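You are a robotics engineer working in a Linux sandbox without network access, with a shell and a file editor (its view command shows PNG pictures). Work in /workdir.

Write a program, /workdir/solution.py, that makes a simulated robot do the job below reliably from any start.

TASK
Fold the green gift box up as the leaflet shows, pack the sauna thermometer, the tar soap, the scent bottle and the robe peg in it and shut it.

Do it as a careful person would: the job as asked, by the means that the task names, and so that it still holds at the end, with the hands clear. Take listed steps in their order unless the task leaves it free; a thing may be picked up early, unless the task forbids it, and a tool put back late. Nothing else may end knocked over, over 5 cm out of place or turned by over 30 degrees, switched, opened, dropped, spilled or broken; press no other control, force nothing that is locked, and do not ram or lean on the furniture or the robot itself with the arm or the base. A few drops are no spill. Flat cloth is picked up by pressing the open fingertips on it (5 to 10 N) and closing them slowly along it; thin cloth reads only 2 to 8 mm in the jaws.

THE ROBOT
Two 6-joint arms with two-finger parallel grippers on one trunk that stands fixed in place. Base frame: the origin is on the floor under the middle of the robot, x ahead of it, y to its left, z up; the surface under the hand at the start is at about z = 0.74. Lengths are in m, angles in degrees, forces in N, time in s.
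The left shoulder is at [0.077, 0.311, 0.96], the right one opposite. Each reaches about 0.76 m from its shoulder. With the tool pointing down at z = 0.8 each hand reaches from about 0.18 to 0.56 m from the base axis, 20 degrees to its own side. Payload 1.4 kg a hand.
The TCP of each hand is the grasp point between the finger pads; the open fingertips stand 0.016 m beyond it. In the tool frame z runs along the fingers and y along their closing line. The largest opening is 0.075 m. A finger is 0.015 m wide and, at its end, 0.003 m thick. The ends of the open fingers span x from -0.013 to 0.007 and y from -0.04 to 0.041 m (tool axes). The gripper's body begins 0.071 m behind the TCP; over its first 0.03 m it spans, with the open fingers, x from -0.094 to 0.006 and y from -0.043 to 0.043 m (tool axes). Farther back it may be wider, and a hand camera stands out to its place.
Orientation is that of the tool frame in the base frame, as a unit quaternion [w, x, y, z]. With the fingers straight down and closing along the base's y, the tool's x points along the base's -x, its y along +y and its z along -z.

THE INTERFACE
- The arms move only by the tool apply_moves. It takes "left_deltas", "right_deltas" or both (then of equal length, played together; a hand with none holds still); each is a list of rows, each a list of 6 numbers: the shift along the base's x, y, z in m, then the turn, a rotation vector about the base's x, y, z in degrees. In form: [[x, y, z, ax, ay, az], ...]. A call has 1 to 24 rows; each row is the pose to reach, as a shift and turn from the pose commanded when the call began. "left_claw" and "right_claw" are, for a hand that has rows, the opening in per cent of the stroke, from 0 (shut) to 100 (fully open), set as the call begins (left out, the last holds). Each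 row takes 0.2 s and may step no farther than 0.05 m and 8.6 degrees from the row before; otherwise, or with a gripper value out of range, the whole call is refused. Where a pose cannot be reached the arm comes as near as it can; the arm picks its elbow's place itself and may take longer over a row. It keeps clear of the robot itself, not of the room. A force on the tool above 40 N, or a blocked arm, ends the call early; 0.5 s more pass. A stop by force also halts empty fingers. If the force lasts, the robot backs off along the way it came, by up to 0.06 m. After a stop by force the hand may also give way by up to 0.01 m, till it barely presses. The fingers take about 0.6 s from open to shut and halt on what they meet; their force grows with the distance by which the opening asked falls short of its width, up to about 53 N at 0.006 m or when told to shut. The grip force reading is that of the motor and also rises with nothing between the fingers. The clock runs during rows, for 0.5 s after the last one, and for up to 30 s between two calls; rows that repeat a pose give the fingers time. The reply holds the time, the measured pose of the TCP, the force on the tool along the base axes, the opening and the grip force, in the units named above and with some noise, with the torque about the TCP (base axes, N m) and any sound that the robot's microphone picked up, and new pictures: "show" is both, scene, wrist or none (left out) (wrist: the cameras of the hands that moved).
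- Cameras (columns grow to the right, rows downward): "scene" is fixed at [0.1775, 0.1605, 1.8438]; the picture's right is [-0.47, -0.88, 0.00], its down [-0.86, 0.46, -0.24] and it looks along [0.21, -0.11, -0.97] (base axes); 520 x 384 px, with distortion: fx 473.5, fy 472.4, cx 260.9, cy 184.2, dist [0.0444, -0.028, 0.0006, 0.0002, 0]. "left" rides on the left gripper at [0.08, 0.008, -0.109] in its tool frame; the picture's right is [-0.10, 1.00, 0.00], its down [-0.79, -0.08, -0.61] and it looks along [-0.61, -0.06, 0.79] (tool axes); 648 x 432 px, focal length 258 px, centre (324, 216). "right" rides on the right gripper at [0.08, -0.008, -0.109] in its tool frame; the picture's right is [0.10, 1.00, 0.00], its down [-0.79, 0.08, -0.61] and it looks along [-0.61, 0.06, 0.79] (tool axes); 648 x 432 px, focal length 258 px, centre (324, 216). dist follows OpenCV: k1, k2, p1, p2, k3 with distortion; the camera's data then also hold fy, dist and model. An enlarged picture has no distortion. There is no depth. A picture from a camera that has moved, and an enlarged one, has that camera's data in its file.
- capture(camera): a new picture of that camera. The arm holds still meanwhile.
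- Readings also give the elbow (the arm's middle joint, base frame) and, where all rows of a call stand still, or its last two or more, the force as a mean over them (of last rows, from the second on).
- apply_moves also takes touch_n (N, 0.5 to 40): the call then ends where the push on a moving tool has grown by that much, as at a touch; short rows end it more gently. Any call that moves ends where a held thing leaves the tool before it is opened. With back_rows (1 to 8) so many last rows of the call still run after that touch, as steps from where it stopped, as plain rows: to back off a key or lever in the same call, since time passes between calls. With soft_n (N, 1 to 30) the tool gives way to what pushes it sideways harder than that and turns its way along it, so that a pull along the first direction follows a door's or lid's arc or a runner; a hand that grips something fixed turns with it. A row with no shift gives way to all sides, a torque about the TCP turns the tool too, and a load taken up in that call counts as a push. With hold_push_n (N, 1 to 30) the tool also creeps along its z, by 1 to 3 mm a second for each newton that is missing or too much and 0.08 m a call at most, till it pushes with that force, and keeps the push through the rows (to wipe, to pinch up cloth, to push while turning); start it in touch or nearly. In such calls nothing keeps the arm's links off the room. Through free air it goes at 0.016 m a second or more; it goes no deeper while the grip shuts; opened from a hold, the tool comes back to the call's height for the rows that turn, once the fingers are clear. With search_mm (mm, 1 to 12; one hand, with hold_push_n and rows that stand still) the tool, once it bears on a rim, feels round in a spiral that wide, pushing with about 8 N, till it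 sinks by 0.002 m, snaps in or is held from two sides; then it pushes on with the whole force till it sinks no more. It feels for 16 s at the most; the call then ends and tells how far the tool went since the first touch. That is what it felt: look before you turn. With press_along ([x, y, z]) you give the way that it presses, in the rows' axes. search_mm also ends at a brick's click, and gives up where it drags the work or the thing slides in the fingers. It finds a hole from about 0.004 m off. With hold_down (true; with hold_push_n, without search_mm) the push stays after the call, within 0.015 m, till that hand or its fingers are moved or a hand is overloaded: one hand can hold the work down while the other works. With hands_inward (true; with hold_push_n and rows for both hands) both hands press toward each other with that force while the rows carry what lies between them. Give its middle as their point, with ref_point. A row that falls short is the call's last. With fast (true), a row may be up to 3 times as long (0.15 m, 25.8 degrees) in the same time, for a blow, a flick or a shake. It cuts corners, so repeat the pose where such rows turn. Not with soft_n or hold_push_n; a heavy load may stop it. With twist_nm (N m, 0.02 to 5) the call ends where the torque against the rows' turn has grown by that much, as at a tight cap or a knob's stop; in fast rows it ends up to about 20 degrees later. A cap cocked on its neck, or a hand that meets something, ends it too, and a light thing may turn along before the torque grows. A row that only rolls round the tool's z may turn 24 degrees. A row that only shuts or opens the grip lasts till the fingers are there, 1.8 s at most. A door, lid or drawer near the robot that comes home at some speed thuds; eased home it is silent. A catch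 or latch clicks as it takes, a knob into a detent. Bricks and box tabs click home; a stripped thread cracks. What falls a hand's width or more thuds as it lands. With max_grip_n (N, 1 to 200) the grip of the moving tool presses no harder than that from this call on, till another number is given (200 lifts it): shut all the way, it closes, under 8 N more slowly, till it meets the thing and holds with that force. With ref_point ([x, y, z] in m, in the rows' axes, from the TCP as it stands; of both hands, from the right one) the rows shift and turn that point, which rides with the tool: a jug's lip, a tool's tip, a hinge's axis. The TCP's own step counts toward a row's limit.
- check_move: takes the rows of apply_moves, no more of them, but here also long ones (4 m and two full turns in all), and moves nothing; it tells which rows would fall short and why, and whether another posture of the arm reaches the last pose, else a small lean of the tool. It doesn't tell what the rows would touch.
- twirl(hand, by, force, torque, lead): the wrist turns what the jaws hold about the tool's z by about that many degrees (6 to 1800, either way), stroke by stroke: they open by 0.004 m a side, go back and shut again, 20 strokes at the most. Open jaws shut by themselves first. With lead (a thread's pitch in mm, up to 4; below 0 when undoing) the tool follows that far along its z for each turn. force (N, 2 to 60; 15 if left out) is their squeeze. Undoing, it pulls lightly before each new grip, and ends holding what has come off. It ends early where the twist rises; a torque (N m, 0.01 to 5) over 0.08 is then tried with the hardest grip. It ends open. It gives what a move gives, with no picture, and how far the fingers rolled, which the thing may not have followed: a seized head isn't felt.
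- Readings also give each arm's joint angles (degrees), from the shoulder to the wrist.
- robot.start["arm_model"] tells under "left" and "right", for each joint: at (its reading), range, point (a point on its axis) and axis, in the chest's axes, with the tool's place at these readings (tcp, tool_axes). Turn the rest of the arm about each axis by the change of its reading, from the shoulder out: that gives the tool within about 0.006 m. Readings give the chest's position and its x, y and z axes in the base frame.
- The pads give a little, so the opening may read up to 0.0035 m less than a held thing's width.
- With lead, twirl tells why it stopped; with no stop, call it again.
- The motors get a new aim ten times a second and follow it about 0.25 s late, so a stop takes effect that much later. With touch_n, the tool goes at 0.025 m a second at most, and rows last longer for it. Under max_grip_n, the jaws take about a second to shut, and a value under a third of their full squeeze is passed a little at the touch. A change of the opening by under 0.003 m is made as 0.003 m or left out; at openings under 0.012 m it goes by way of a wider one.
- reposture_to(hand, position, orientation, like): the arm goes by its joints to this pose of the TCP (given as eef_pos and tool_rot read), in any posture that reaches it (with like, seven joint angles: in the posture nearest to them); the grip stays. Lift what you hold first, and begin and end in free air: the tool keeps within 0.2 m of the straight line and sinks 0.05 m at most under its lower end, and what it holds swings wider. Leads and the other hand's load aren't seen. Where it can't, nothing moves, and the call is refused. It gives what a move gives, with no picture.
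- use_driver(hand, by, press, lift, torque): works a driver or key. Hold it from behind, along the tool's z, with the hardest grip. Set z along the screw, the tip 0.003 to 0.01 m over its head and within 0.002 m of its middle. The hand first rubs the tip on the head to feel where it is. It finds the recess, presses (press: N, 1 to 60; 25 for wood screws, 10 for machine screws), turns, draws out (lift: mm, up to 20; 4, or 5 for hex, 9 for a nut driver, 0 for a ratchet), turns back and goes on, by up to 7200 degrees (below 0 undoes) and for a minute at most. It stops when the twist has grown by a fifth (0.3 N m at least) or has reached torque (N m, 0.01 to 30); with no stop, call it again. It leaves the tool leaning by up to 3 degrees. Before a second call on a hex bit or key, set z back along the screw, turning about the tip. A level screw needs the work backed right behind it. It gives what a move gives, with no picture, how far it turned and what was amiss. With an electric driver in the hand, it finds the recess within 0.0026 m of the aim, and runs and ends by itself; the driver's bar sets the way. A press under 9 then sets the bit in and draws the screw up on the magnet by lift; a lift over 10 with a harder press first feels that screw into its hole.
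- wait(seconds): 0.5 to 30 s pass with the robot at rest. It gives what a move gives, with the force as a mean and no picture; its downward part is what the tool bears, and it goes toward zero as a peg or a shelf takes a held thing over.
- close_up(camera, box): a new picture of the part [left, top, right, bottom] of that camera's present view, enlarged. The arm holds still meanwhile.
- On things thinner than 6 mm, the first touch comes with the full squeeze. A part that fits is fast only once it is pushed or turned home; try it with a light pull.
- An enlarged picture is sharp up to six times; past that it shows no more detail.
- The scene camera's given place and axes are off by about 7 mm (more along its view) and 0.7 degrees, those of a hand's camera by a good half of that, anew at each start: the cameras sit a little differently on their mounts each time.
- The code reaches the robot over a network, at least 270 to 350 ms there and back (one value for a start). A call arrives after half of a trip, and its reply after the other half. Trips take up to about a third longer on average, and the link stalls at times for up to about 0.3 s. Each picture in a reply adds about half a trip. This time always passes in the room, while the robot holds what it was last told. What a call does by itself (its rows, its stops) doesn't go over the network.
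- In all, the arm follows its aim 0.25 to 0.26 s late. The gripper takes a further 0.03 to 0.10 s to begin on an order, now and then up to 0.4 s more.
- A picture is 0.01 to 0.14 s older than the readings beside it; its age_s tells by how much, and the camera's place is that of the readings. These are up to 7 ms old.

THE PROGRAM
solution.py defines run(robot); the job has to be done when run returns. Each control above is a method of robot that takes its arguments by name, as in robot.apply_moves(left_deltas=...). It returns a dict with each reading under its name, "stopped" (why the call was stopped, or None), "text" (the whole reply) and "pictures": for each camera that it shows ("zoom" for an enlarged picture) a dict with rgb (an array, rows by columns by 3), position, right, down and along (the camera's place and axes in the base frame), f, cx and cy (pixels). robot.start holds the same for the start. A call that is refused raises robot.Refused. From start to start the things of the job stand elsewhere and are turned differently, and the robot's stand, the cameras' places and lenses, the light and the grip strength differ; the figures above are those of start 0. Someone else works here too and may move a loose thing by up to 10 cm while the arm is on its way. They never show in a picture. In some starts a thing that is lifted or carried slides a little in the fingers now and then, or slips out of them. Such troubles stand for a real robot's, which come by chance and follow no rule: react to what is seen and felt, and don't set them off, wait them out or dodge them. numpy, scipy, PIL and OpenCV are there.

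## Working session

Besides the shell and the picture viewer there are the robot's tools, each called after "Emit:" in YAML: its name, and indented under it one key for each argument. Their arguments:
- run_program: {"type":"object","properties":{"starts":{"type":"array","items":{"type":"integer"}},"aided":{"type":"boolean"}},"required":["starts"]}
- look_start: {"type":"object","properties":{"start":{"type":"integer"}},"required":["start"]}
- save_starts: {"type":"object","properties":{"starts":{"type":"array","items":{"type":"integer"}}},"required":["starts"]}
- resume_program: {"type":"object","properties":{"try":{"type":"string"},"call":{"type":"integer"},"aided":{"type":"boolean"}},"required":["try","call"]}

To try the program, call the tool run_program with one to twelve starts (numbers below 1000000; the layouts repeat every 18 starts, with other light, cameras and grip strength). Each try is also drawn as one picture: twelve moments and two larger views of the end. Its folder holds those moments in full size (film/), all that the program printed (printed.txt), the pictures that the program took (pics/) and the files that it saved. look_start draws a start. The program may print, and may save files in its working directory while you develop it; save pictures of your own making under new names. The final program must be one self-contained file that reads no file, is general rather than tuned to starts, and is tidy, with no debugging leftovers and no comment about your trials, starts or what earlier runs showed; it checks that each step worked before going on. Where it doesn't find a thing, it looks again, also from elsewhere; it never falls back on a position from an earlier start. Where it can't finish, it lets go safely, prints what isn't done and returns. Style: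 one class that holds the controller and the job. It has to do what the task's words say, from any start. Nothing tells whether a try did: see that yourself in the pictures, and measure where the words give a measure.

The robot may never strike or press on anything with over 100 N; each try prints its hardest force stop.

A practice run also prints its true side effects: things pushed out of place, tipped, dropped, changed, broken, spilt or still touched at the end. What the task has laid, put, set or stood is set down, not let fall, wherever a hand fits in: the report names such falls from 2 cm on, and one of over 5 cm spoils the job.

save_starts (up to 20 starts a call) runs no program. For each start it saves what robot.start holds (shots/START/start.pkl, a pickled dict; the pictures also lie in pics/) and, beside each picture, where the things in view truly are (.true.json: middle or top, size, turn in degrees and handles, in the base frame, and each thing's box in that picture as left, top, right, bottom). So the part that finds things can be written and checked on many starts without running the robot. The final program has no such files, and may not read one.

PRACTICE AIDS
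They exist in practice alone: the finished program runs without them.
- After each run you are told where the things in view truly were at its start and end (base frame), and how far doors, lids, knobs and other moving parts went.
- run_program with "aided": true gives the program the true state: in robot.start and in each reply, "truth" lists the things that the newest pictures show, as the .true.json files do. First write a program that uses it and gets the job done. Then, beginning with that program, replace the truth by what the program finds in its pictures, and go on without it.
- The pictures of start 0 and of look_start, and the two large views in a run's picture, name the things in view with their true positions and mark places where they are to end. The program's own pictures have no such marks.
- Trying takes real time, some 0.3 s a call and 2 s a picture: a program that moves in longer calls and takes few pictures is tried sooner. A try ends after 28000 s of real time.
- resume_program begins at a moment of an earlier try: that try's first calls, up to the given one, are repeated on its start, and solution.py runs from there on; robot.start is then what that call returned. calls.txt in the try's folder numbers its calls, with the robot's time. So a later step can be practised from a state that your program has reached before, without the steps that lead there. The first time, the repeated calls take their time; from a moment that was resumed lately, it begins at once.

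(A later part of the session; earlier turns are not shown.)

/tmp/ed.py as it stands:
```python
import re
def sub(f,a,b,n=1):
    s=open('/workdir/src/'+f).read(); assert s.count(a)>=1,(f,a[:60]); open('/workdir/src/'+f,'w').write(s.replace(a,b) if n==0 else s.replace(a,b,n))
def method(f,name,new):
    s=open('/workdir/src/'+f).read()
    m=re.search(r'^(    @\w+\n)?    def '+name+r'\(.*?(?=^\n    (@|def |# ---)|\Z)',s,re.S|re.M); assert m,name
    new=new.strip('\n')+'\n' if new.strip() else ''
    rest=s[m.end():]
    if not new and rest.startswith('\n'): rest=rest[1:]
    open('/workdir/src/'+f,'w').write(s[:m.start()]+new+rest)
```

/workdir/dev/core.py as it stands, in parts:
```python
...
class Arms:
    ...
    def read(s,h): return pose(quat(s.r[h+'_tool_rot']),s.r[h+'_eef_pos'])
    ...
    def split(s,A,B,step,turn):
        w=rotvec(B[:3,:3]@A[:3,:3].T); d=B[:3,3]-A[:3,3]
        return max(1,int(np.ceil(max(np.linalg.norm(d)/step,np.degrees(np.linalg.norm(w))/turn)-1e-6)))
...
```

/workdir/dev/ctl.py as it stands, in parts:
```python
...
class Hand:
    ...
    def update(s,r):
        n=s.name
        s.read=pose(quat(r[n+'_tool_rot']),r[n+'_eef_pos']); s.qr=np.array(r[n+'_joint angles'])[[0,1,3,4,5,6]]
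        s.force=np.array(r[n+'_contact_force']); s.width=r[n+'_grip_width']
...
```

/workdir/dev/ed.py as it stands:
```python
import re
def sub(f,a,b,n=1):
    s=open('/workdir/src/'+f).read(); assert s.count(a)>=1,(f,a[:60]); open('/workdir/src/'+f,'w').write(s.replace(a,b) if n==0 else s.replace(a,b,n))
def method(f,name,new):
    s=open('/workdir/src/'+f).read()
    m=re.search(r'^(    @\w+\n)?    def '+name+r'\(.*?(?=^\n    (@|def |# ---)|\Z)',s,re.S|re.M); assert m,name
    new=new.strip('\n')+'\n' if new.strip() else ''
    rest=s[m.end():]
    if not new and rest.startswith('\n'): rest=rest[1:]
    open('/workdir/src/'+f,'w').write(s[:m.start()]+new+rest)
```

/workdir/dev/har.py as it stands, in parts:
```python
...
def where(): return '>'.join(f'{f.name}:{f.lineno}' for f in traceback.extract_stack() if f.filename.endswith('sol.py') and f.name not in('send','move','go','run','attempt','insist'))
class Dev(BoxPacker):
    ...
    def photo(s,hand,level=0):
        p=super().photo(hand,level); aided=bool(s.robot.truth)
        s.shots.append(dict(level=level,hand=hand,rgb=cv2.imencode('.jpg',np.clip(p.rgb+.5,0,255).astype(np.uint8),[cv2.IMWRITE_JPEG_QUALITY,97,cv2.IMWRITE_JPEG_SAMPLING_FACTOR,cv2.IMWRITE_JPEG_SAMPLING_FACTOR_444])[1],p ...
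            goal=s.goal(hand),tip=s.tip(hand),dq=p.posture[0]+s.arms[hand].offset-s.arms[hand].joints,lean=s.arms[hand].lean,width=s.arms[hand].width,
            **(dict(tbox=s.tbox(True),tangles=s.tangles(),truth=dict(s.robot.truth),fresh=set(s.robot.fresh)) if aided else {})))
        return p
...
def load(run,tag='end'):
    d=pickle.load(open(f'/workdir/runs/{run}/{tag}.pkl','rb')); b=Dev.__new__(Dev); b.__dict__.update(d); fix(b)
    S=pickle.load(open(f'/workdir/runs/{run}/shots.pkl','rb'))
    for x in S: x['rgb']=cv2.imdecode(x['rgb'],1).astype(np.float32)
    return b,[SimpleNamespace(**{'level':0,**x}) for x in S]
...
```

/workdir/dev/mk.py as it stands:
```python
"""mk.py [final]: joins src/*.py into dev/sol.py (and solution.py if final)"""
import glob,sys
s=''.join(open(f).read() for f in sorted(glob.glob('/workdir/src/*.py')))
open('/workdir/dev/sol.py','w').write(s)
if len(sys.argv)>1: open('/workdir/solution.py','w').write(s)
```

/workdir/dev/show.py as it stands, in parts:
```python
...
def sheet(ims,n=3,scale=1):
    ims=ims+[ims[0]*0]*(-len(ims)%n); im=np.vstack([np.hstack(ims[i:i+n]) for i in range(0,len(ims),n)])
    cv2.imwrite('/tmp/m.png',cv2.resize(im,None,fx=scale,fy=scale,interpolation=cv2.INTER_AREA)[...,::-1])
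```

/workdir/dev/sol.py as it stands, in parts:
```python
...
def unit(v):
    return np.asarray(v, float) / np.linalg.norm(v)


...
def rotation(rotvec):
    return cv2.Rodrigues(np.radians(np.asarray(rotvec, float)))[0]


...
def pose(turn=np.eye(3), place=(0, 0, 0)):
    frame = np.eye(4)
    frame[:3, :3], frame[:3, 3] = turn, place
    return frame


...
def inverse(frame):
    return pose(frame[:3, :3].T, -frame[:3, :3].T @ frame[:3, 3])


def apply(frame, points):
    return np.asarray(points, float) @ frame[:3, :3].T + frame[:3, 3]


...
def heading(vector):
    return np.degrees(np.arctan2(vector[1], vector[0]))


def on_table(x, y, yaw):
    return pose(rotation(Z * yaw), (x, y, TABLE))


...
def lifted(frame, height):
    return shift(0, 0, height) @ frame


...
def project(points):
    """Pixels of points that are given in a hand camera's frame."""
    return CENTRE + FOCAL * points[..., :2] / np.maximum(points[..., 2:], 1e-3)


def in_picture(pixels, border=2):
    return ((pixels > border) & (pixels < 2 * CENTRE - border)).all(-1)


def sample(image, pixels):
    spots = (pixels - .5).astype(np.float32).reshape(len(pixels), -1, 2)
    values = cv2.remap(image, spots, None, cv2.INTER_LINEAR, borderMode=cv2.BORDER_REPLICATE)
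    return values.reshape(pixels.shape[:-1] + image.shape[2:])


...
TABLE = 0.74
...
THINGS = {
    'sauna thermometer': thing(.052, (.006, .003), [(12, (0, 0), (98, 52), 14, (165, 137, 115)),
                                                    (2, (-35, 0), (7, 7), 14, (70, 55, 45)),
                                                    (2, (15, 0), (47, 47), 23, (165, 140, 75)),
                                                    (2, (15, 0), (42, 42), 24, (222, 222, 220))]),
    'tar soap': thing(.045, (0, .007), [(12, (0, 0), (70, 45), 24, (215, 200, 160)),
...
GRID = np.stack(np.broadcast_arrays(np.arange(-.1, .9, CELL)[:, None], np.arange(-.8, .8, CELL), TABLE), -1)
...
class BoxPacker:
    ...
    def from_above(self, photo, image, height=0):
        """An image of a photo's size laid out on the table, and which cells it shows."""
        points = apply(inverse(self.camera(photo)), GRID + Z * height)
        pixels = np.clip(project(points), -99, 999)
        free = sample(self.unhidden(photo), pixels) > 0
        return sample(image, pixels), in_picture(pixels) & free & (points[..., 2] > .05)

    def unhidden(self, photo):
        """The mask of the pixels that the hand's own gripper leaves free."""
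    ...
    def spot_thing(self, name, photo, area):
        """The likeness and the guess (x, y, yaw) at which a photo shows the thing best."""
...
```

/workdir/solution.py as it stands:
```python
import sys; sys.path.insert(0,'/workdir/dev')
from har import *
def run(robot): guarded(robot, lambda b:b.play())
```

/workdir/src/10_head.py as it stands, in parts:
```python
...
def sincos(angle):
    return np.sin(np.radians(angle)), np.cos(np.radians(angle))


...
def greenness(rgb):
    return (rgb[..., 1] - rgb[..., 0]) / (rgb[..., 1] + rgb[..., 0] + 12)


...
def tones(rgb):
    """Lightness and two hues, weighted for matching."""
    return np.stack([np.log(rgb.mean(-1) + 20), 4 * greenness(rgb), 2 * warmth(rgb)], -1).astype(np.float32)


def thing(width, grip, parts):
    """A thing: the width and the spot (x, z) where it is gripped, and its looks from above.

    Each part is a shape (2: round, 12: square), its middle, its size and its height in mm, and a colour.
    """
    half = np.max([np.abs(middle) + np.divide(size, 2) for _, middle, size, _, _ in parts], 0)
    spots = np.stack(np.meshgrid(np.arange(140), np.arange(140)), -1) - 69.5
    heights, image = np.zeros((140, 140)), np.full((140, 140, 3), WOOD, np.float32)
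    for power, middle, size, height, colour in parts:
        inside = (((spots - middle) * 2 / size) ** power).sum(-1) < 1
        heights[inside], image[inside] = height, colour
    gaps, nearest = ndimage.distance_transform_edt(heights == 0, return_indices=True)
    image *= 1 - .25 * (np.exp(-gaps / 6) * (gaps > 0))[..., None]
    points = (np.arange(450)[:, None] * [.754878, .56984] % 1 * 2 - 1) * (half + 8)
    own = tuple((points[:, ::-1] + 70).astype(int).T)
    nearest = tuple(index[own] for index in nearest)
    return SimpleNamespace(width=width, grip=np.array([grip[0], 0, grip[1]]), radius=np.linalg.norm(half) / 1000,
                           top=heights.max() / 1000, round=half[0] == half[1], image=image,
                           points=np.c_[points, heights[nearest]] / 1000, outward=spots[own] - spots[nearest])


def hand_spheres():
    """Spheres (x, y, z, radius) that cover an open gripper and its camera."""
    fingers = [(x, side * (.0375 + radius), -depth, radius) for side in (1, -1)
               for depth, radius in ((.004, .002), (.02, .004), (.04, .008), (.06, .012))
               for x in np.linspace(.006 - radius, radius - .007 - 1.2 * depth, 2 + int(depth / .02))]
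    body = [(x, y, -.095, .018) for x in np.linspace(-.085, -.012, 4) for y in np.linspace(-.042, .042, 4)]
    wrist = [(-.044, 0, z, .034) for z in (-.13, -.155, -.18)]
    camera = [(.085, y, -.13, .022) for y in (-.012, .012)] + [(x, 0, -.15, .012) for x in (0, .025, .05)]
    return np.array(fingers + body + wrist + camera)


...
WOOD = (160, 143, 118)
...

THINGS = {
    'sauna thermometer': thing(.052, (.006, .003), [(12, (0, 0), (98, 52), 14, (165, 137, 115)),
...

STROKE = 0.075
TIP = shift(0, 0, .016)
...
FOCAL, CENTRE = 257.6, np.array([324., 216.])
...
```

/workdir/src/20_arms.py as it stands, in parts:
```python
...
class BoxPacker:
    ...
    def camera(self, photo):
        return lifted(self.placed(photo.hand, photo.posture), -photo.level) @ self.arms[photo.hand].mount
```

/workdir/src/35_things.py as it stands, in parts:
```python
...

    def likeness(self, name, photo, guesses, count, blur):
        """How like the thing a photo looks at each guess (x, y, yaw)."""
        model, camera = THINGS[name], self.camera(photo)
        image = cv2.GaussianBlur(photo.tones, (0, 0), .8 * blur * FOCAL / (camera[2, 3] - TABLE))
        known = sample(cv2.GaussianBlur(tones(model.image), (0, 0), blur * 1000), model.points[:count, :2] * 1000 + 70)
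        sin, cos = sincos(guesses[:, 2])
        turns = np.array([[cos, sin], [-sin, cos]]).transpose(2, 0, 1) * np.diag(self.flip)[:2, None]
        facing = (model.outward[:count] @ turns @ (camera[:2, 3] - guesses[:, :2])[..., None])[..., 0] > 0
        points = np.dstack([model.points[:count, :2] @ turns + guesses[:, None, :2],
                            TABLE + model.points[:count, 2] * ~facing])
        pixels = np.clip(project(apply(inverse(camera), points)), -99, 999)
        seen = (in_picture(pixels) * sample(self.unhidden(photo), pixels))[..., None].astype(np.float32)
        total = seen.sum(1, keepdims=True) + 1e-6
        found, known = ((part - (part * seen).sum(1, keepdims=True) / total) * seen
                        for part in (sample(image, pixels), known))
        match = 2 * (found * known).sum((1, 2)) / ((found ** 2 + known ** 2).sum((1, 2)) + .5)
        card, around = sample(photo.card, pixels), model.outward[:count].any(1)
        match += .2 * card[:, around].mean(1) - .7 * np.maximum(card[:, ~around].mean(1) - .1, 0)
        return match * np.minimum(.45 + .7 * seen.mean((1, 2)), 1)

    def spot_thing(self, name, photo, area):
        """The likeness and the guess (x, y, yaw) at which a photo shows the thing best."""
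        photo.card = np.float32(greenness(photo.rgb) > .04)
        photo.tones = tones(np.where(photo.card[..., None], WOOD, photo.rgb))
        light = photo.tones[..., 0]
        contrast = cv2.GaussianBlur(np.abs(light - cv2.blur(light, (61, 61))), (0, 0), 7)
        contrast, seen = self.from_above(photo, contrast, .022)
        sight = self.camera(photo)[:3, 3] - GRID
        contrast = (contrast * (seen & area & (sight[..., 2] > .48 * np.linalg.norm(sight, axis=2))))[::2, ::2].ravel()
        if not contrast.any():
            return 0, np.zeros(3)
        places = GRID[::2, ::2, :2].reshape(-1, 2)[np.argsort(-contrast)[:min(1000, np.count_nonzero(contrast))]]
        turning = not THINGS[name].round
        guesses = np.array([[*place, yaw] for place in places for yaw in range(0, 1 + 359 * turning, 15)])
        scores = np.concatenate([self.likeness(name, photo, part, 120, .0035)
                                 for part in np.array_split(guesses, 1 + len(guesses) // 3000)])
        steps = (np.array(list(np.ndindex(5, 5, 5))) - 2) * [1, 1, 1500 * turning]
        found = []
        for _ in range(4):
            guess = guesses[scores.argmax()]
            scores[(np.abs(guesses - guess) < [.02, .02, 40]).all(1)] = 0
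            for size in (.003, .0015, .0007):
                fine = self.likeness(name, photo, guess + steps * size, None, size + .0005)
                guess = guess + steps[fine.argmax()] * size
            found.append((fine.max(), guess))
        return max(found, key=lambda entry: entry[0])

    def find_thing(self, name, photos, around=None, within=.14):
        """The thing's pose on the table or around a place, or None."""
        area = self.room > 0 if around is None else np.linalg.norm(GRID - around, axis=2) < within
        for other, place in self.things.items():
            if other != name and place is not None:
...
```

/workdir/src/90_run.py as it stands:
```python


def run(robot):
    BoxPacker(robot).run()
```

```bash
cd /workdir; cat dev/show.py | head -50; ls dev | tr '\n' ' '; cat > /tmp/v.py <<'EOF'
from show import *
ims=[]
for run,ns in (('111_start186',(103,105,76,95)),('111_start194',(74,)),('111_start187',(463,499)),('111_start192',(422,)),('111_start193',(473,))):
    b,S=load(run)
    for p in S:
        if p.n in ns: im=np.clip(p.rgb,0,255).astype(np.uint8).copy(); cv2.putText(im,f'{run[-3:]} {p.n}',(5,20),0,.7,(255,0,0),2); ims.append(im)
ims+= [ims[0]*0]*(-len(ims)%3)
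cv2.imwrite('/tmp/m.png',np.vstack([np.hstack(ims[i:i+3]) for i in range(0,len(ims),3)])[...,::-1])
EOF
tools/py /tmp/v.py
```

```text
from har import *
def overlay(b,s,box,angles):
    m=b.drawn(inverse(b.camera(s))@box,angles); im=np.clip(s.rgb*1.2,0,255).astype(np.uint8)
    im[cv2.morphologyEx(m,cv2.MORPH_GRADIENT,np.ones((2,2)))>0]=(255,0,0); return im
def sheet(ims,n=3,scale=1):
    ims=ims+[ims[0]*0]*(-len(ims)%n); im=np.vstack([np.hstack(ims[i:i+n]) for i in range(0,len(ims),n)])
    cv2.imwrite('/tmp/m.png',cv2.resize(im,None,fx=scale,fy=scale,interpolation=cv2.INTER_AREA)[...,::-1])
__pycache__ boxmodel.py cal1.py cal2.py cal3.py cal4.py cal_0.pkl coll.npy core.py ctl.py dry.py ed.py ex.py fitcoll.py fold1.py full.py gaps.py har.py keys.py meas.py mk.py nipx.py plat.pkl search.py shape.py show.py smk.py sol.py tips.py x1.py x_cal.py 
```

View /tmp/m.png

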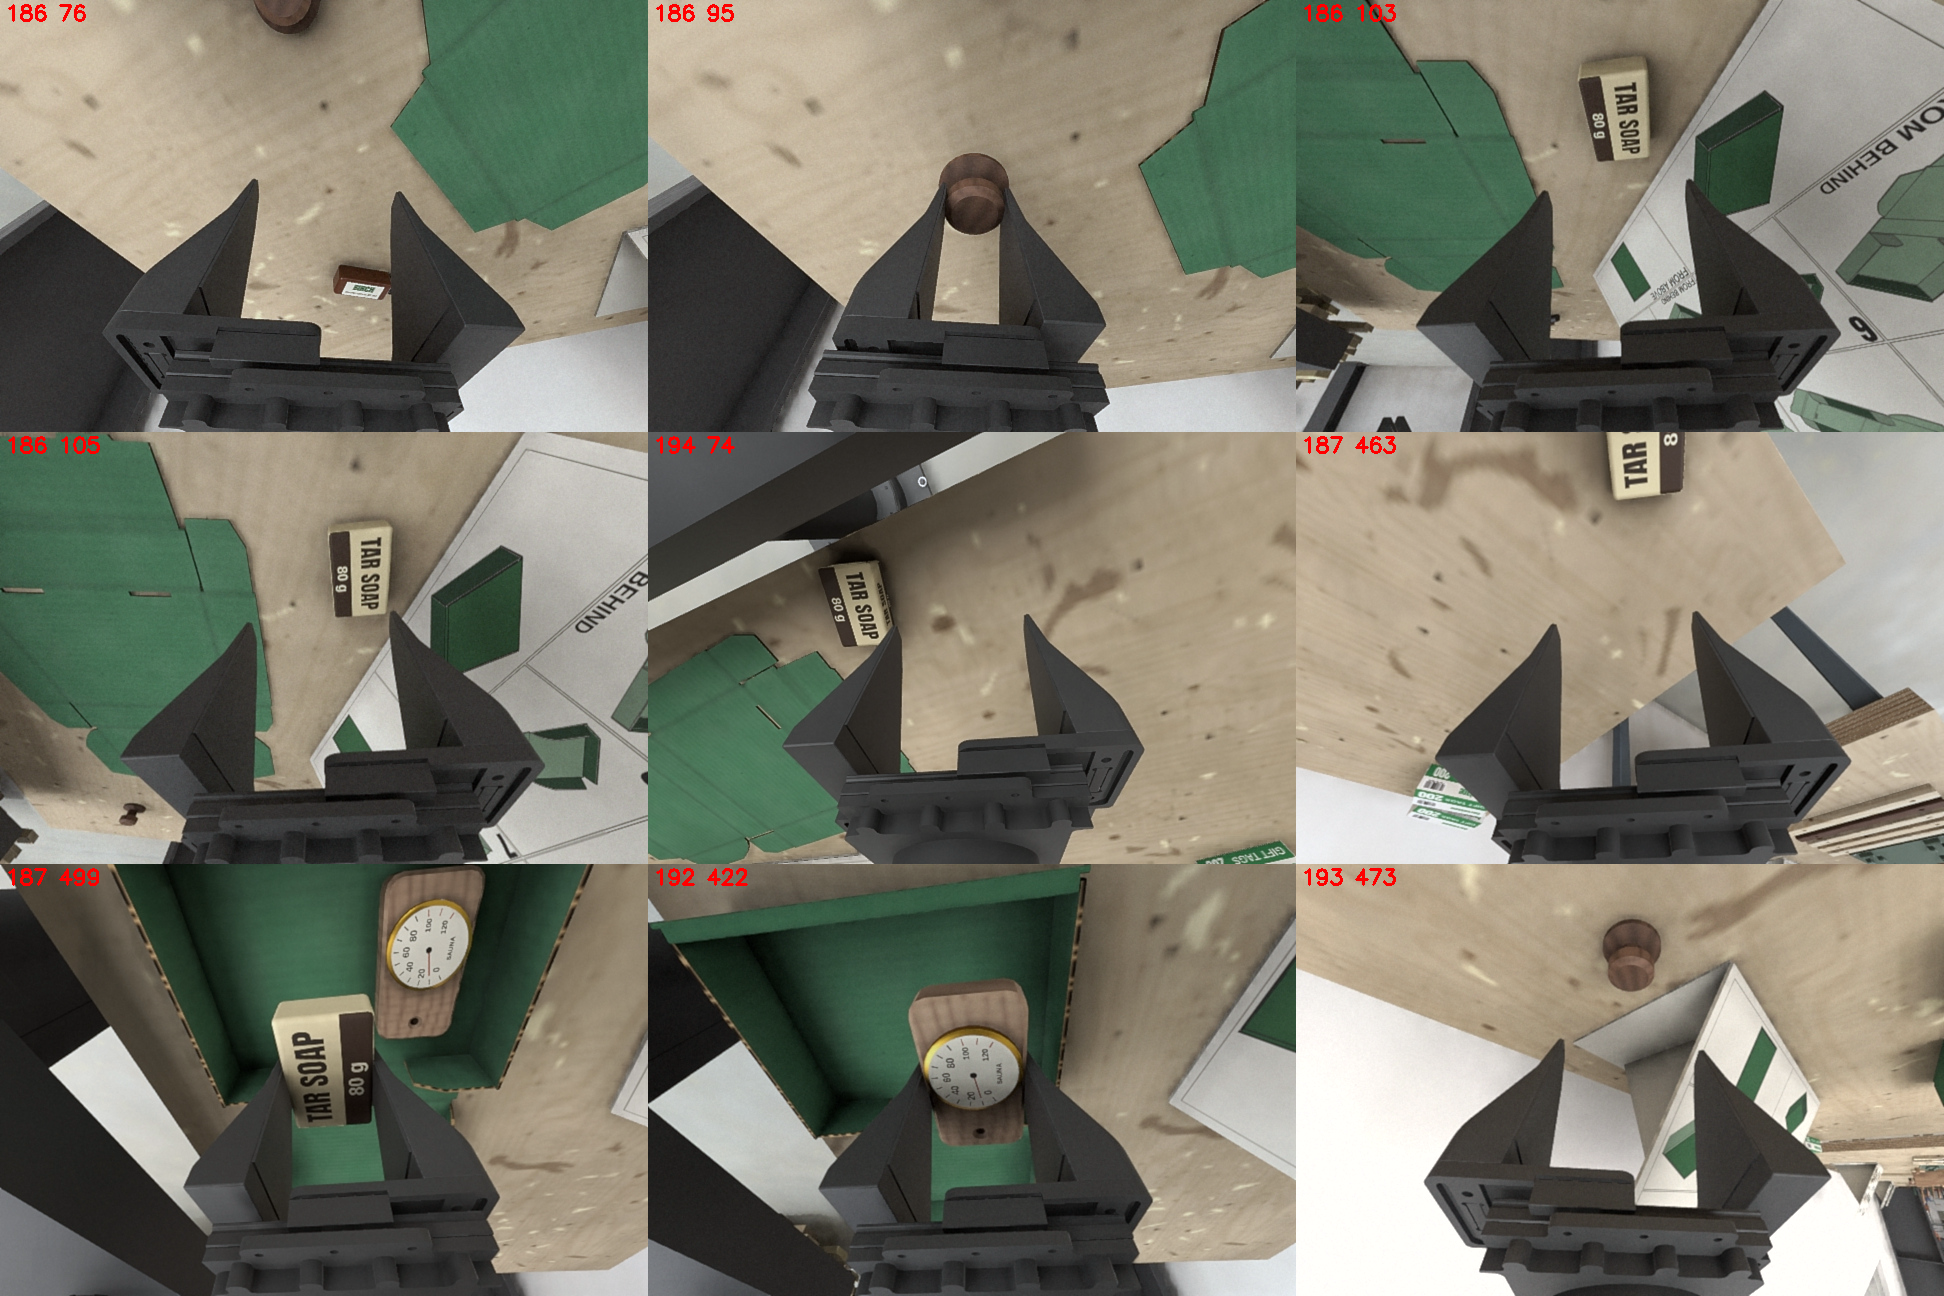

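```bash
cd /workdir; cat > dev/tdata.py <<'EOF'
"""dataset of photos with the things' true poses (program frame)"""
from har import *
import glob
def build(runs,out):
    D=[]
    for run in runs:
        d=pickle.load(open(f'/workdir/runs/{run}/end.pkl','rb')); b=Dev.__new__(Dev); b.__dict__.update(d)
        S=pickle.load(open(f'/workdir/runs/{run}/shots.pkl','rb')); keep=[]
        for x in S:
            w=x['where']
            if not any(k in w for k in('survey','look_at','slip')) or 'truth' not in x: continue
            T={}
            for k in THINGS:
                if k in x['truth']:
                    t=x['truth'][k]; T[k]=(b.W@b.flip@pose(rotation(Z*t['yaw']),t['centre'])@b.flip,t['tilt'],k in x['fresh'])
            keep.append(dict(hand=x['hand'],rgb=x['rgb'],posture=x['posture'],width=x['width'],level=x.get('level',0),n=x['n'],T=T,kind='slip' if 'slip' in w else 'survey' if 'survey' in w else 'look',run=run))
        D.append(({k:d[k] for k in('arms','flip','mirrored','room','leaflet','W') if k in d},keep))
    pickle.dump(D,open(out,'wb'))
def items(f='/workdir/dev/tdata.pkl',cls=BoxPacker):
    for d,keep in pickle.load(open(f,'rb')):
        b=cls.__new__(cls); b.__dict__.update(d); b.things={}
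        for x in keep: yield b,SimpleNamespace(**{**x,'rgb':cv2.imdecode(x['rgb'],1).astype(np.float32)})
def visible(b,p,k):
    """share of the thing's top that the photo shows, the distance, the cosine of the view"""
    T=p.T[k][0]; m=THINGS[k]; P=m.points[~m.outward.any(1)]; F=pose(T[:3,:3],[*T[:2,3],TABLE]); cam=b.camera(p)
    q=apply(inverse(cam)@F,P); px=np.clip(project(q),-99,999)[None]; v=(in_picture(px)*sample(b.unhidden(p),px))[0]*(q[:,2]>.03)
    s=cam[:3,3]-F[:3,3]; return v.mean(),np.linalg.norm(s),unit(s)[2]
if __name__=='__main__': build([r.split('/')[-1] for a in sys.argv[1:] for r in sorted(glob.glob(f'/workdir/runs/{a}*'))],'/workdir/dev/tdata.pkl')
EOF
tools/py dev/tdata.py 111; ls -la dev/tdata.pkl
cat > /tmp/v.py <<'EOF'
from tdata import *
A={k:[] for k in THINGS}; n=0
g=np.stack(np.meshgrid(np.arange(280),np.arange(280)),-1)*.5-69.75
for b,p in items():
    if p.kind=='slip': continue
    for k in p.T:
        v,d,c=visible(b,p,k); T=p.T[k][0]
        if v<.99 or d>.3 or c<.85 or p.T[k][1]>3 or T[2,3]>.77: continue
        area=np.linalg.norm((GRID-T[:3,3])[...,:2],axis=2)<.02
        s,x=b.spot_thing(k,p,area)
        if s<.75 or (not THINGS[k].round and abs((x[2]-heading(T[:,0])+180)%360-180)>8): continue
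        F=on_table(*x)@b.flip; z={'sauna thermometer':.02}.get(k,THINGS[k].top)
        px=project(apply(inverse(b.camera(p))@F,np.dstack([g/1000,np.full(g.shape[:2],z)])))
        im=sample(p.rgb,px); A[k].append(im)
rows=[]
for k,v in A.items():
    print(k,len(v)); v=np.array(v); v=v/np.median(v[:,100:180,100:180].mean(-1),axis=(1,2))[:,None,None,None]*np.median(v[:,100:180,100:180])
    rows.append(np.hstack([cv2.resize(THINGS[k].image,(280,280),interpolation=0),np.median(v,0),*v[::max(1,len(v)//4)][:4]]))
pickle.dump({k:r[:,280:560] for k,r in zip(A,rows)},open('/tmp/mean.pkl','wb'))
cv2.imwrite('/tmp/m.png',np.vstack(rows).clip(0,255).astype(np.uint8)[...,::-1])
EOF
time tools/py /tmp/v.py
```

```text
-rw-r--r-- 1 agent agent 42979321 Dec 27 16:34 dev/tdata.pkl
sauna thermometer 42
tar soap 52
scent bottle 37
robe peg 26
real	0m32.692s
user	0m32.021s
sys	0m0.944s
```

View /tmp/m.png

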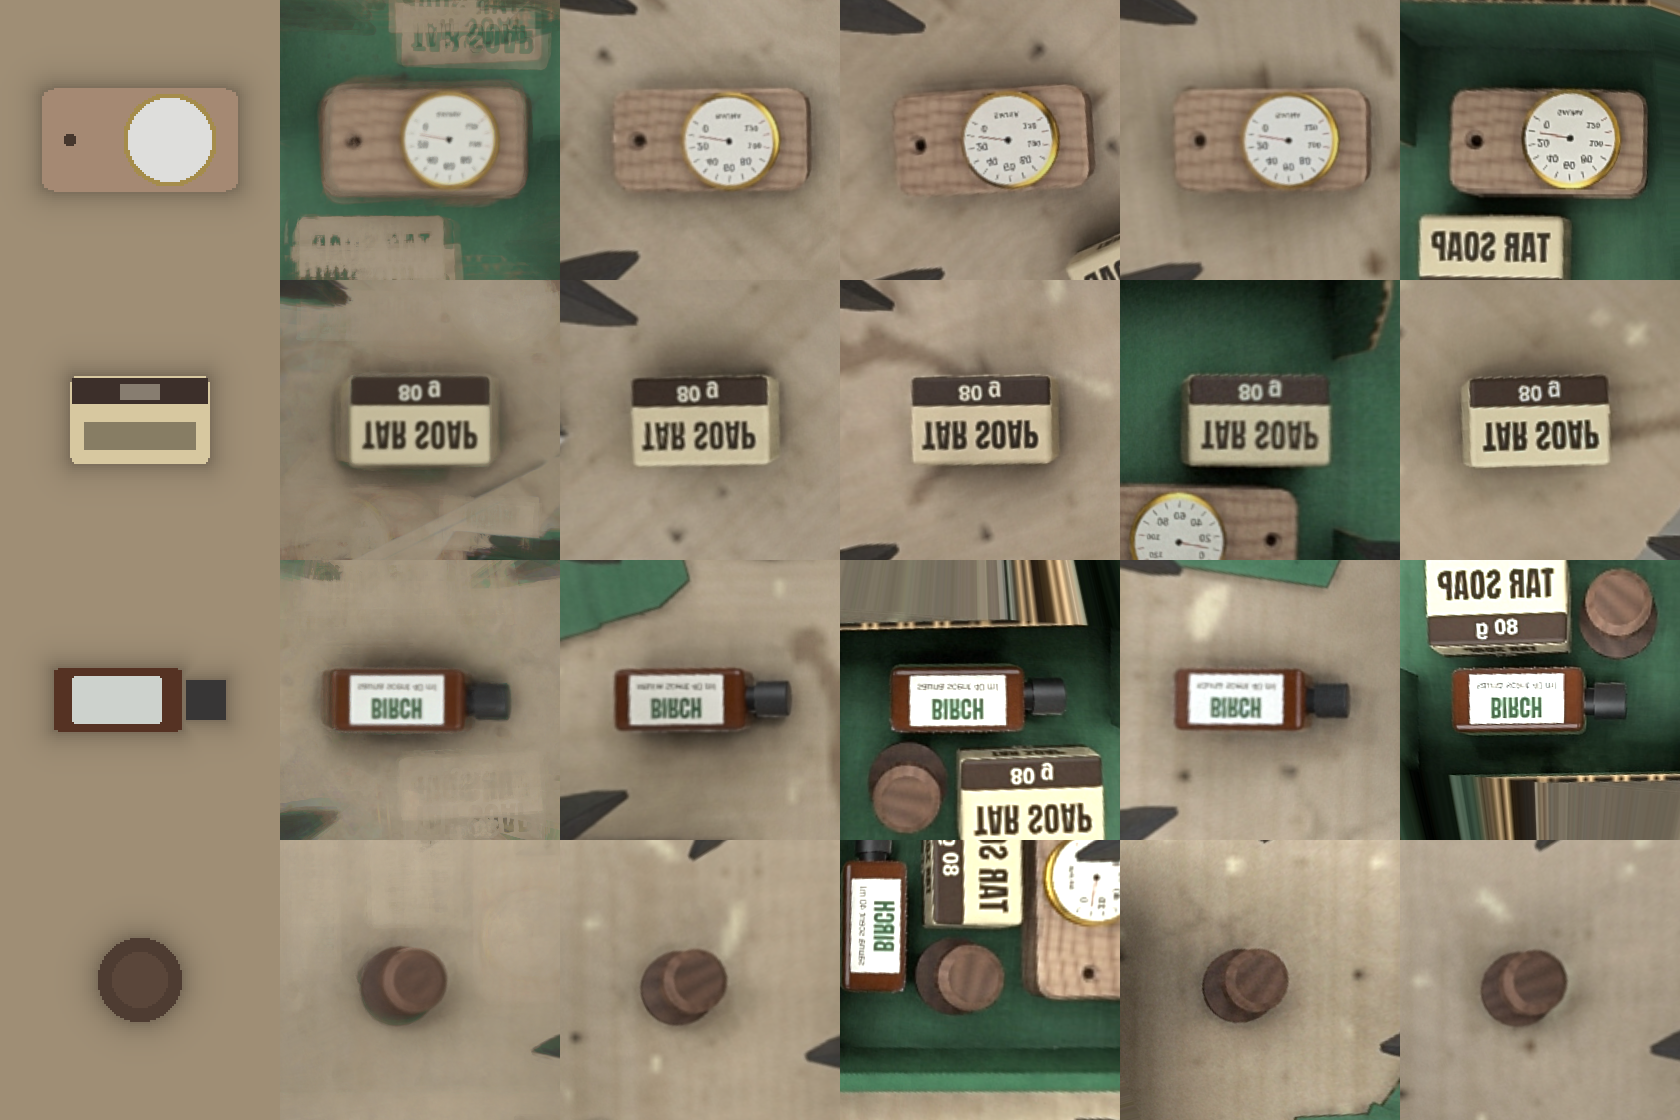

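```bash
cd /workdir; cp dev/sol.py dev/sol_old.py; cat > dev/tev.py <<'EOF'
"""tev.py MODULE part : evaluates spot_thing on the dataset"""
import sys,importlib,time
from tdata import *
def evaluate(cls,part,parts,every):
    out=[]
    for i,(b,p) in enumerate(items(cls=cls)):
        if i%parts!=part or (i//parts)%every: continue
        for k in p.T:
            T,tilt,fresh=p.T[k]; v,d,c=visible(b,p,k); held=T[2,3]>.77
            if p.kind=='slip':
                if not held: continue
                T=lifted(T,-p.level); area=np.linalg.norm((GRID-T[:3,3])[...,:2],axis=2)<.03
            else:
                area=b.room>0 if p.kind=='survey' else np.linalg.norm((GRID-T[:3,3])[...,:2],axis=2)<.14
                if p.kind=='look' and v<.2: area=np.linalg.norm((GRID-b.camera(p)[:3,3])[...,:2],axis=2)<.16
            t=time.time(); s,x=b.spot_thing(k,p,area); t=time.time()-t
            e=inverse(T)@on_table(*x); a=0 if THINGS[k].round else heading(e[:,0])
            out.append(dict(i=i,run=p.run,n=p.n,k=k,kind=p.kind,v=v,d=d,c=c,s=s,x=x,e=e[:2,3],a=a,t=t,ok=np.linalg.norm(e[:2,3])<.024 and abs(a)<12))
    return out
def report(O):
    print('time',np.mean([o['t'] for o in O]).round(2))
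    for k in THINGS:
        for kind in('survey','look','slip'):
            P=[o for o in O if o['k']==k and o['kind']==kind]; G=[o for o in P if (o['v']>.75 or kind=='slip') and o['c']>.55]
            good=np.array([o['s'] for o in G if o['ok']] or [0]); bad=np.sort([o['s'] for o in P if not o['ok']] or [0])
            print(k[-6:],kind.ljust(6),f"found {sum(o['ok'] for o in G)}/{len(G)} true",np.percentile(good,[0,5,25,50]).round(2),'false',bad[-4:][::-1].round(2),'of',len(bad))
if __name__=='__main__':
    from multiprocessing import Pool
    cls=importlib.import_module(sys.argv[1]).BoxPacker; cv2.setNumThreads(1); every=int(sys.argv[2])
    with Pool(2) as P: O=sum(P.starmap(evaluate,[(cls,i,2,every) for i in(0,1)]),[])
    pickle.dump(O,open(f'/tmp/tev_{sys.argv[1]}.pkl','wb')); report(O)
EOF
export OMP_NUM_THREADS=1 OPENBLAS_NUM_THREADS=1; time tools/py dev/tev.py sol_old 1
```

```text
time 0.44
ometer survey found 35/35 true [0.73 0.75 0.79 0.82] false [0.74 0.73 0.62 0.6 ] of 78
ometer look   found 59/60 true [0.69 0.75 0.8  0.85] false [0.76 0.59 0.55 0.52] of 84
ometer slip   found 12/13 true [0.21 0.31 0.5  0.6 ] false [0.52] of 1
r soap survey found 27/34 true [0.63 0.7  0.81 0.86] false [0.66 0.64 0.63 0.63] of 85
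r soap look   found 57/68 true [0.66 0.72 0.8  0.81] false [0.78 0.78 0.78 0.78] of 86
r soap slip   found 6/15 true [0.64 0.64 0.66 0.66] false [0.64 0.63 0.59 0.57] of 9
bottle survey found 31/31 true [0.53 0.61 0.71 0.75] false [0.69 0.66 0.63 0.62] of 78
bottle look   found 37/37 true [0.81 0.83 0.85 0.87] false [0.61 0.57 0.56 0.54] of 104
bottle slip   found 15/15 true [0.64 0.67 0.69 0.71] false [0] of 1
be peg survey found 34/34 true [0.73 0.74 0.78 0.87] false [0.62 0.6  0.54 0.53] of 75
be peg look   found 40/40 true [0.7  0.72 0.8  0.88] false [0.54 0.53 0.52 0.52] of 103
be peg slip   found 11/11 true [0.58 0.59 0.62 0.64] false [0] of 1
real	4m5.671s
user	7m33.990s
sys	0m23.492s
```

```bash
cd /workdir; cat > /tmp/e.py <<'EOF'
import re
s=open('/workdir/src/10_head.py').read()
a=s.index('def thing(width'); b=s.index('def hand_spheres')
s=s[:a]+'''def stencil(shape, middle, size):
    """A mask over SPOTS of a round (2) or square (12) shape, or of lettering; lengths are in mm."""
    if not isinstance(shape, str):
        return np.float32((((SPOTS - middle) * 2 / size) ** shape).sum(-1) < 1)
    text = cv2.putText(np.zeros((60, 400), np.uint8), shape, (10, 45), cv2.FONT_HERSHEY_SIMPLEX, 1, 1, 4)
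    left, top, *extent = cv2.boundingRect(text)
    return sample(cv2.blur(np.float32(text), (3, 3)), ((SPOTS - middle) / size * [1, -1] + .5) * extent + [left, top])


def thing(width, grip, parts):
    """A thing: the width and the spot (x, z) where it is gripped, and its parts.

    Each part has a shape, a middle and a size, its lowest and its highest level in mm, and a colour.
    """
    half = np.max([np.abs(middle) + np.divide(size, 2) for _, middle, size, *_ in parts], 0)
    return SimpleNamespace(width=width, grip=np.array([grip[0], 0, grip[1]]), radius=np.linalg.norm(half) / 1000,
                           top=max(part[4] for part in parts) / 1000, round=half[0] == half[1],
                           parts=[(stencil(*part[:3]), *part[3:]) for part in parts])


def looks(model, eye, spacing):
    """How a thing on wood looks from an eye in its frame: an image, and points on it and round it.

    The image lies in the plane of the thing's top. Each point has its spot in the image and its place.
    """
    shadow = cv2.GaussianBlur(np.max([part[0] for part in model.parts], 0), (0, 0), 6)
    image, levels = np.zeros((*shadow.shape, 3), np.float32), np.zeros_like(shadow)
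    for level in range(round(model.top * 1000) + 1):
        scale = (eye[2] - model.top) / (eye[2] - level / 1000)
        warp = np.c_[np.eye(2) * scale, (1 - scale) * (eye[:2] * 1000 - SPOTS[0, 0])]
        if level == 0:
            image += (1 - .5 * cv2.warpAffine(shadow, warp, shadow.shape))[..., None] * WOOD
        for mask, low, high, colour in model.parts:
            if low <= level <= high:
                mask = cv2.warpAffine(mask, warp, mask.shape)
                image += mask[..., None] * (np.float32(colour) * (1 if level == high else .72) - image)
                levels[mask > .5] = level + .1
    gaps, nearest = ndimage.distance_transform_edt(levels == 0, return_indices=True)
    spots = np.arange(40000 // spacing ** 2)[:, None] * [.754878, .56984] % 1 * 199
    own = tuple(spots[:, ::-1].round().astype(int).T)
    level = levels[tuple(nearest)][own][:, None] / 1000
    places = eye[:2] + ((spots + SPOTS[0, 0]) / 1000 - eye[:2]) * (eye[2] - level) / (eye[2] - model.top)
    keep = gaps[own] < 3 + spacing
    return SimpleNamespace(image=tones(image), spots=spots[keep] + .5, points=np.c_[places, level][keep],
                           around=gaps[own][keep] > 0)


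'''+s[b:]
a=s.index("THINGS = {"); b=s.index("STROKE = ")
s=s[:a]+'''SPOTS = np.stack(np.meshgrid(np.arange(200), np.arange(200)), -1) - 99.5
THINGS = {
    'sauna thermometer': thing(.052, (.006, .003), [(12, (0, 0), (98, 52), 0, 14, (165, 137, 115)),
                                                    (2, (-35, 0), (7, 7), 14, 14, (70, 55, 45)),
                                                    (2, (15, 0), (47, 47), 14, 23, (185, 160, 75)),
                                                    (2, (15, 0), (42, 42), 23, 23, (215, 215, 212)),
                                                    (2, (15, 0), (4, 4), 23, 23, (70, 70, 70))]),
    'tar soap': thing(.045, (0, .007), [(12, (0, 0), (70, 45), 0, 24, (210, 200, 160)),
                                        (12, (0, -14.5), (70, 14), 24, 24, (60, 47, 42)),
                                        ('TAR SOAP', (0, 7.5), (58, 15), 24, 24, (45, 40, 32)),
                                        ('80 g', (0, -15), (21, 10), 24, 24, (200, 200, 195))]),
    'scent bottle': thing(.032, (-.007, .006), [(12, (34, 0), (21, 19), 3, 19, (55, 54, 54)),
                                                (12, (-11, 0), (65, 32), 0, 24, (85, 45, 30)),
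                                                (12, (-11.5, 0), (47, 26), 24, 24, (210, 212, 208)),
                                                ('BIRCH', (-12, 3.5), (26, 10), 24, 24, (85, 115, 85))]),
    'robe peg': thing(.028, (0, .016), [(2, (0, 0), (42, 42), 0, 7, (78, 60, 50)),
                                        (2, (0, 0), (16, 16), 7, 19, (78, 60, 50)),
                                        (2, (0, 0), (29, 29), 19, 29, (100, 76, 62))])}

'''+s[b:]
open('/workdir/src/10_head.py','w').write(s)
from ed import *
method('35_things.py','likeness','''
    def likeness(self, look, photo, guesses, blur, distance):
        """How well a photo shows a thing's looks at each guess (x, y, yaw), with details under blur left out."""
        grain = distance / FOCAL
        image = cv2.GaussianBlur(photo.tones, (0, 0), blur / grain)
        known = sample(cv2.GaussianBlur(look.image, (0, 0), 1000 * np.hypot(blur, .8 * grain)), look.spots)
        sin, cos = sincos(guesses[:, 2])
        turns = np.array([[cos, sin], [-sin, cos]]).transpose(2, 0, 1) * np.diag(self.flip)[:2, None]
        points = look.points[:, :2] @ turns + guesses[:, None, :2]
        points = np.dstack([points, np.broadcast_to(TABLE + look.points[:, 2], points.shape[:2])])
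        pixels = np.clip(project(apply(inverse(self.camera(photo)), points)), -99, 999)
        seen = np.float32(in_picture(pixels) * sample(self.unhidden(photo), pixels))
        weights = (seen * np.where(look.around, P['ring'], 1).astype(np.float32))[..., None]
        total = weights.sum(1, keepdims=True) + 1e-6
        found, known = ((part - (part * weights).sum(1, keepdims=True) / total) * np.sqrt(weights / total)
                        for part in (sample(image, pixels), known))
        match = 2 * (found * known).sum((1, 2)) / ((found ** 2 + known ** 2).sum((1, 2)) + .004)
        card = sample(photo.card, pixels)
        match += P['bonus'] * card[:, look.around].mean(1) - .7 * np.maximum(card[:, ~look.around].mean(1) - .1, 0)
        return match * np.minimum(.4 + .8 * seen[:, ~look.around].mean(1), 1)
''')
method('35_things.py','spot_thing','''
    def spot_thing(self, name, photo, area):
        """The likeness and the guess (x, y, yaw) at which a photo shows the thing best."""
        model, eye = THINGS[name], self.camera(photo)[:3, 3]
        photo.card = np.float32(greenness(photo.rgb) > .04)
        photo.tones = tones(np.where(photo.card[..., None], WOOD, photo.rgb))
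        light = photo.tones[..., 0]
        contrast = cv2.GaussianBlur(np.abs(light - cv2.blur(light, (61, 61))), (0, 0), 7)
        contrast, seen = self.from_above(photo, contrast, .022)
        steep = eye[2] - TABLE > .48 * np.linalg.norm(eye - GRID, axis=2)
        contrast = (contrast * (seen & area & steep))[::2, ::2].ravel()
        if not contrast.any():
            return 0, np.zeros(3)
        places = GRID[::2, ::2, :2].reshape(-1, 2)[np.argsort(-contrast)[:min(1000, np.count_nonzero(contrast))]]
        guesses = np.array([[*place, yaw] for place in places for yaw in range(0, 1 if model.round else 360, 15)])
        above = looks(model, Z, 6)
        scores = np.concatenate([self.likeness(above, photo, part, .0035, 1.25 * (eye[2] - TABLE))
                                 for part in np.array_split(guesses, 1 + len(guesses) // 3000)])
        steps = np.array(list(product((-1, 0, 1), (-1, 0, 1), (0,) if model.round else (-1500, 0, 1500))))
        found = []
        for _ in range(P['n']):
            guess = guesses[scores.argmax()]
            scores[(np.abs(guesses - guess) < [.02, .02, 40]).all(1)] = 0
            sight = apply(inverse(on_table(*guess) @ self.flip), eye)
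            look = looks(model, sight, 2)
            for size in (.004, .003, .002, .0012, .0007, .0004):
                fine = self.likeness(look, photo, guess + steps * size, P['blur'] + .6 * size, np.linalg.norm(sight))
                guess = guess + steps[fine.argmax()] * size
            found.append((fine.max(), guess))
        return max(found, key=lambda entry: entry[0])
''')
open('/workdir/src/90_run.py','a').write("P=dict(ring=.5,bonus=.1,n=5,blur=.001)\n")
EOF
tools/py /tmp/e.py; python3 dev/mk.py
cat > /tmp/v.py <<'EOF'
from har import *
import time
rows=[]
for k,m in THINGS.items():
    r=[]
    for eye in ([0,0,1],[.1,.05,.15],[-.3,-.2,.35]):
        t=time.time(); l=looks(m,np.array(eye),2); t=time.time()-t; im=np.dstack([np.exp(l.image[...,0])-20]*3); r.append(im)
    print(k,len(l.spots),len(looks(m,Z,6).spots),t); rows.append(np.hstack(r))
cv2.imwrite('/tmp/m.png',np.vstack(rows).clip(0,255).astype(np.uint8))
EOF
tools/py /tmp/v.py; export OMP_NUM_THREADS=1 OPENBLAS_NUM_THREADS=1; time tools/py dev/tev.py sol 1
```

```text
sauna thermometer 1808 211 0.014557600021362305
tar soap 1444 144 0.014272689819335938
scent bottle 1239 129 0.02073216438293457
robe peg 695 77 0.01592850685119629
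multiprocessing.pool.RemoteTraceback: 
"""
Traceback (most recent call last):
  File "/workdir/dev/tev.py", line 9, in evaluate
    T,tilt,fresh=p.T[k]; v,d,c=visible(b,p,k); held=T[2,3]>.77
                               ~~~~~~~^^^^^^^
  File "/workdir/dev/tdata.py", line 25, in visible
    T=p.T[k][0]; m=THINGS[k]; P=m.points[~m.outward.any(1)]; F=pose(T[:3,:3],[*T[:2,3],TABLE]); cam=b.camera(p)
                                ^^^^^^^^
AttributeError: 'types.SimpleNamespace' object has no attribute 'points'
"""

The above exception was the direct cause of the following exception:

Traceback (most recent call last):
  File "/workdir/dev/tev.py", line 30, in <module>
    with Pool(2) as P: O=sum(P.starmap(evaluate,[(cls,i,2,every) for i in(0,1)]),[])
                             ~~~~~~~~~^^^^^^^^^^^^^^^^^^^^^^^^^^^^^^^^^^^^^^^^^^
AttributeError: 'types.SimpleNamespace' object has no attribute 'points'
real	0m0.438s
user	0m0.379s
sys	0m0.090s
```

View /tmp/m.png

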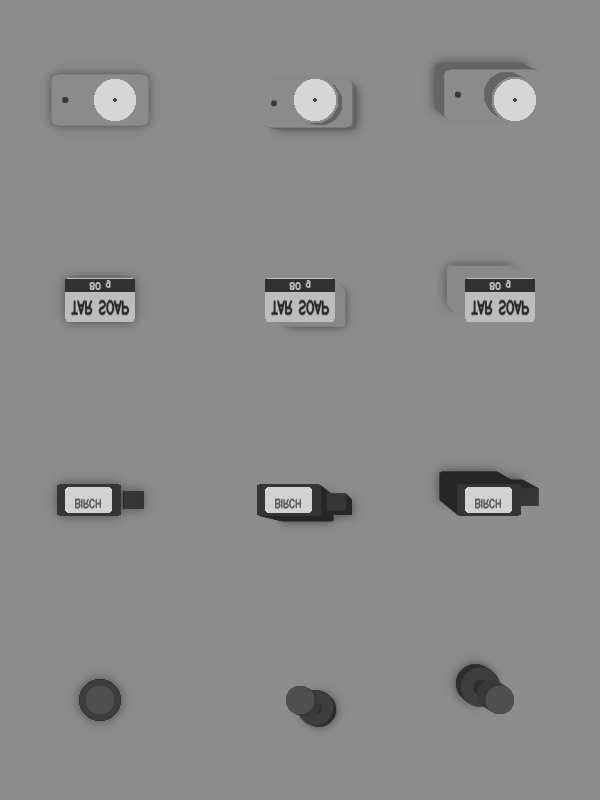

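```bash
cd /workdir; cat > /tmp/e.py <<'EOF'
from ed import *
sub('10_head.py',"""('TAR SOAP', (0, 7.5), (58, 15), 24, 24, (45, 40, 32)),
                                        ('80 g', (0, -15), (21, 10), 24, 24, (200, 200, 195))]),""","""('TAR', (-18, 7.5), (22, 15), 24, 24, (45, 40, 32)),
                                        ('SOAP', (13, 7.5), (32, 15), 24, 24, (45, 40, 32)),
                                        ('80g', (0, -15), (21, 10), 24, 24, (200, 200, 195))]),""")
EOF
tools/py /tmp/e.py; python3 dev/mk.py; sed -i 's/P=m.points\[~m.outward.any(1)\];/l=TOP[k]; P=l.points[~l.around];/; s/^def visible/TOP={k:looks(m,Z,6) for k,m in THINGS.items()}\ndef visible/' dev/tdata.py;  export OMP_NUM_THREADS=1 OPENBLAS_NUM_THREADS=1; time tools/py dev/tev.py sol 1
```

```text
time 0.69
ometer survey found 35/35 true [0.82 0.82 0.84 0.87] false [0.85 0.85 0.73 0.72] of 78
ometer look   found 59/60 true [0.79 0.82 0.86 0.88] false [0.82 0.73 0.63 0.62] of 84
ometer slip   found 9/13 true [0.6  0.6  0.64 0.69] false [0.79 0.66 0.63 0.37] of 4
r soap survey found 30/34 true [0.6  0.6  0.67 0.8 ] false [0.67 0.65 0.63 0.62] of 82
r soap look   found 64/67 true [0.79 0.82 0.86 0.89] false [0.68 0.66 0.66 0.6 ] of 78
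r soap slip   found 9/15 true [0.69 0.7  0.78 0.8 ] false [0.55 0.54 0.53 0.5 ] of 6
bottle survey found 31/31 true [0.72 0.78 0.83 0.87] false [0.72 0.69 0.67 0.62] of 77
bottle look   found 37/37 true [0.82 0.87 0.9  0.91] false [0.54 0.53 0.53 0.53] of 103
bottle slip   found 15/15 true [0.77 0.77 0.79 0.8 ] false [0] of 1
be peg survey found 34/34 true [0.74 0.75 0.77 0.81] false [0.54 0.53 0.48 0.44] of 76
be peg look   found 40/40 true [0.71 0.73 0.8  0.83] false [0.53 0.51 0.5  0.47] of 103
be peg slip   found 11/11 true [0.46 0.47 0.5  0.52] false [0] of 1
real	6m18.583s
user	11m58.126s
sys	0m24.775s
```

```bash
cd /workdir; cat > dev/tshow.py <<'EOF'
from tdata import *
from show import sheet
def crops(O,n=7,size=170):
    want={}
    for o in O: want.setdefault(o['i'],[]).append(o)
    ims={}
    for i,(b,p) in enumerate(items()):
        for o in want.get(i,[]):
            cam=inverse(b.camera(p)); T=lifted(p.T[o['k']][0],-p.level); a=project(apply(cam,T[:3,3])); f=project(apply(cam,[*o['x'][:2],TABLE+.015]))
            im=np.clip(p.rgb,0,255).astype(np.uint8); F=on_table(*o['x'])
            cv2.line(im,f.astype(int),project(apply(cam@F,[.02,0,.015])).astype(int),(255,0,0),1); cv2.circle(im,f.astype(int),2,(255,0,0),-1); cv2.circle(im,np.clip(a,-999,999).astype(int),2,(0,0,255),-1)
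            c=f if o['v']<.3 else a; r=int(np.clip(258*.08/o['d'],40,140)) if o['v']>=.3 else 70
            im=cv2.resize(cv2.getRectSubPix(im,(2*r,2*r),tuple(map(float,c))),(size*5//4,size*5//4))
            cv2.putText(im,f"{o['i']} {o['k'][-4:]} {o['s']:.2f} {'ok' if o['ok'] else 'X'}",(2,14),0,.5,(255,255,0),2); ims[id(o)]=im
    sheet([ims[id(o)] for o in O],n)
if __name__=='__main__':
    O=pickle.load(open('/tmp/tev_sol.pkl','rb'))
    crops([o for o in O if eval(sys.argv[1],{},o)][:int(sys.argv[2]) if len(sys.argv)>2 else 35])
EOF
tools/py dev/tshow.py "kind!='slip' and ((not ok and (s>.66 or (v>.75 and c>.55))) or (ok and v>.75 and c>.55 and s<.74))"
```

```text
(no output)
```

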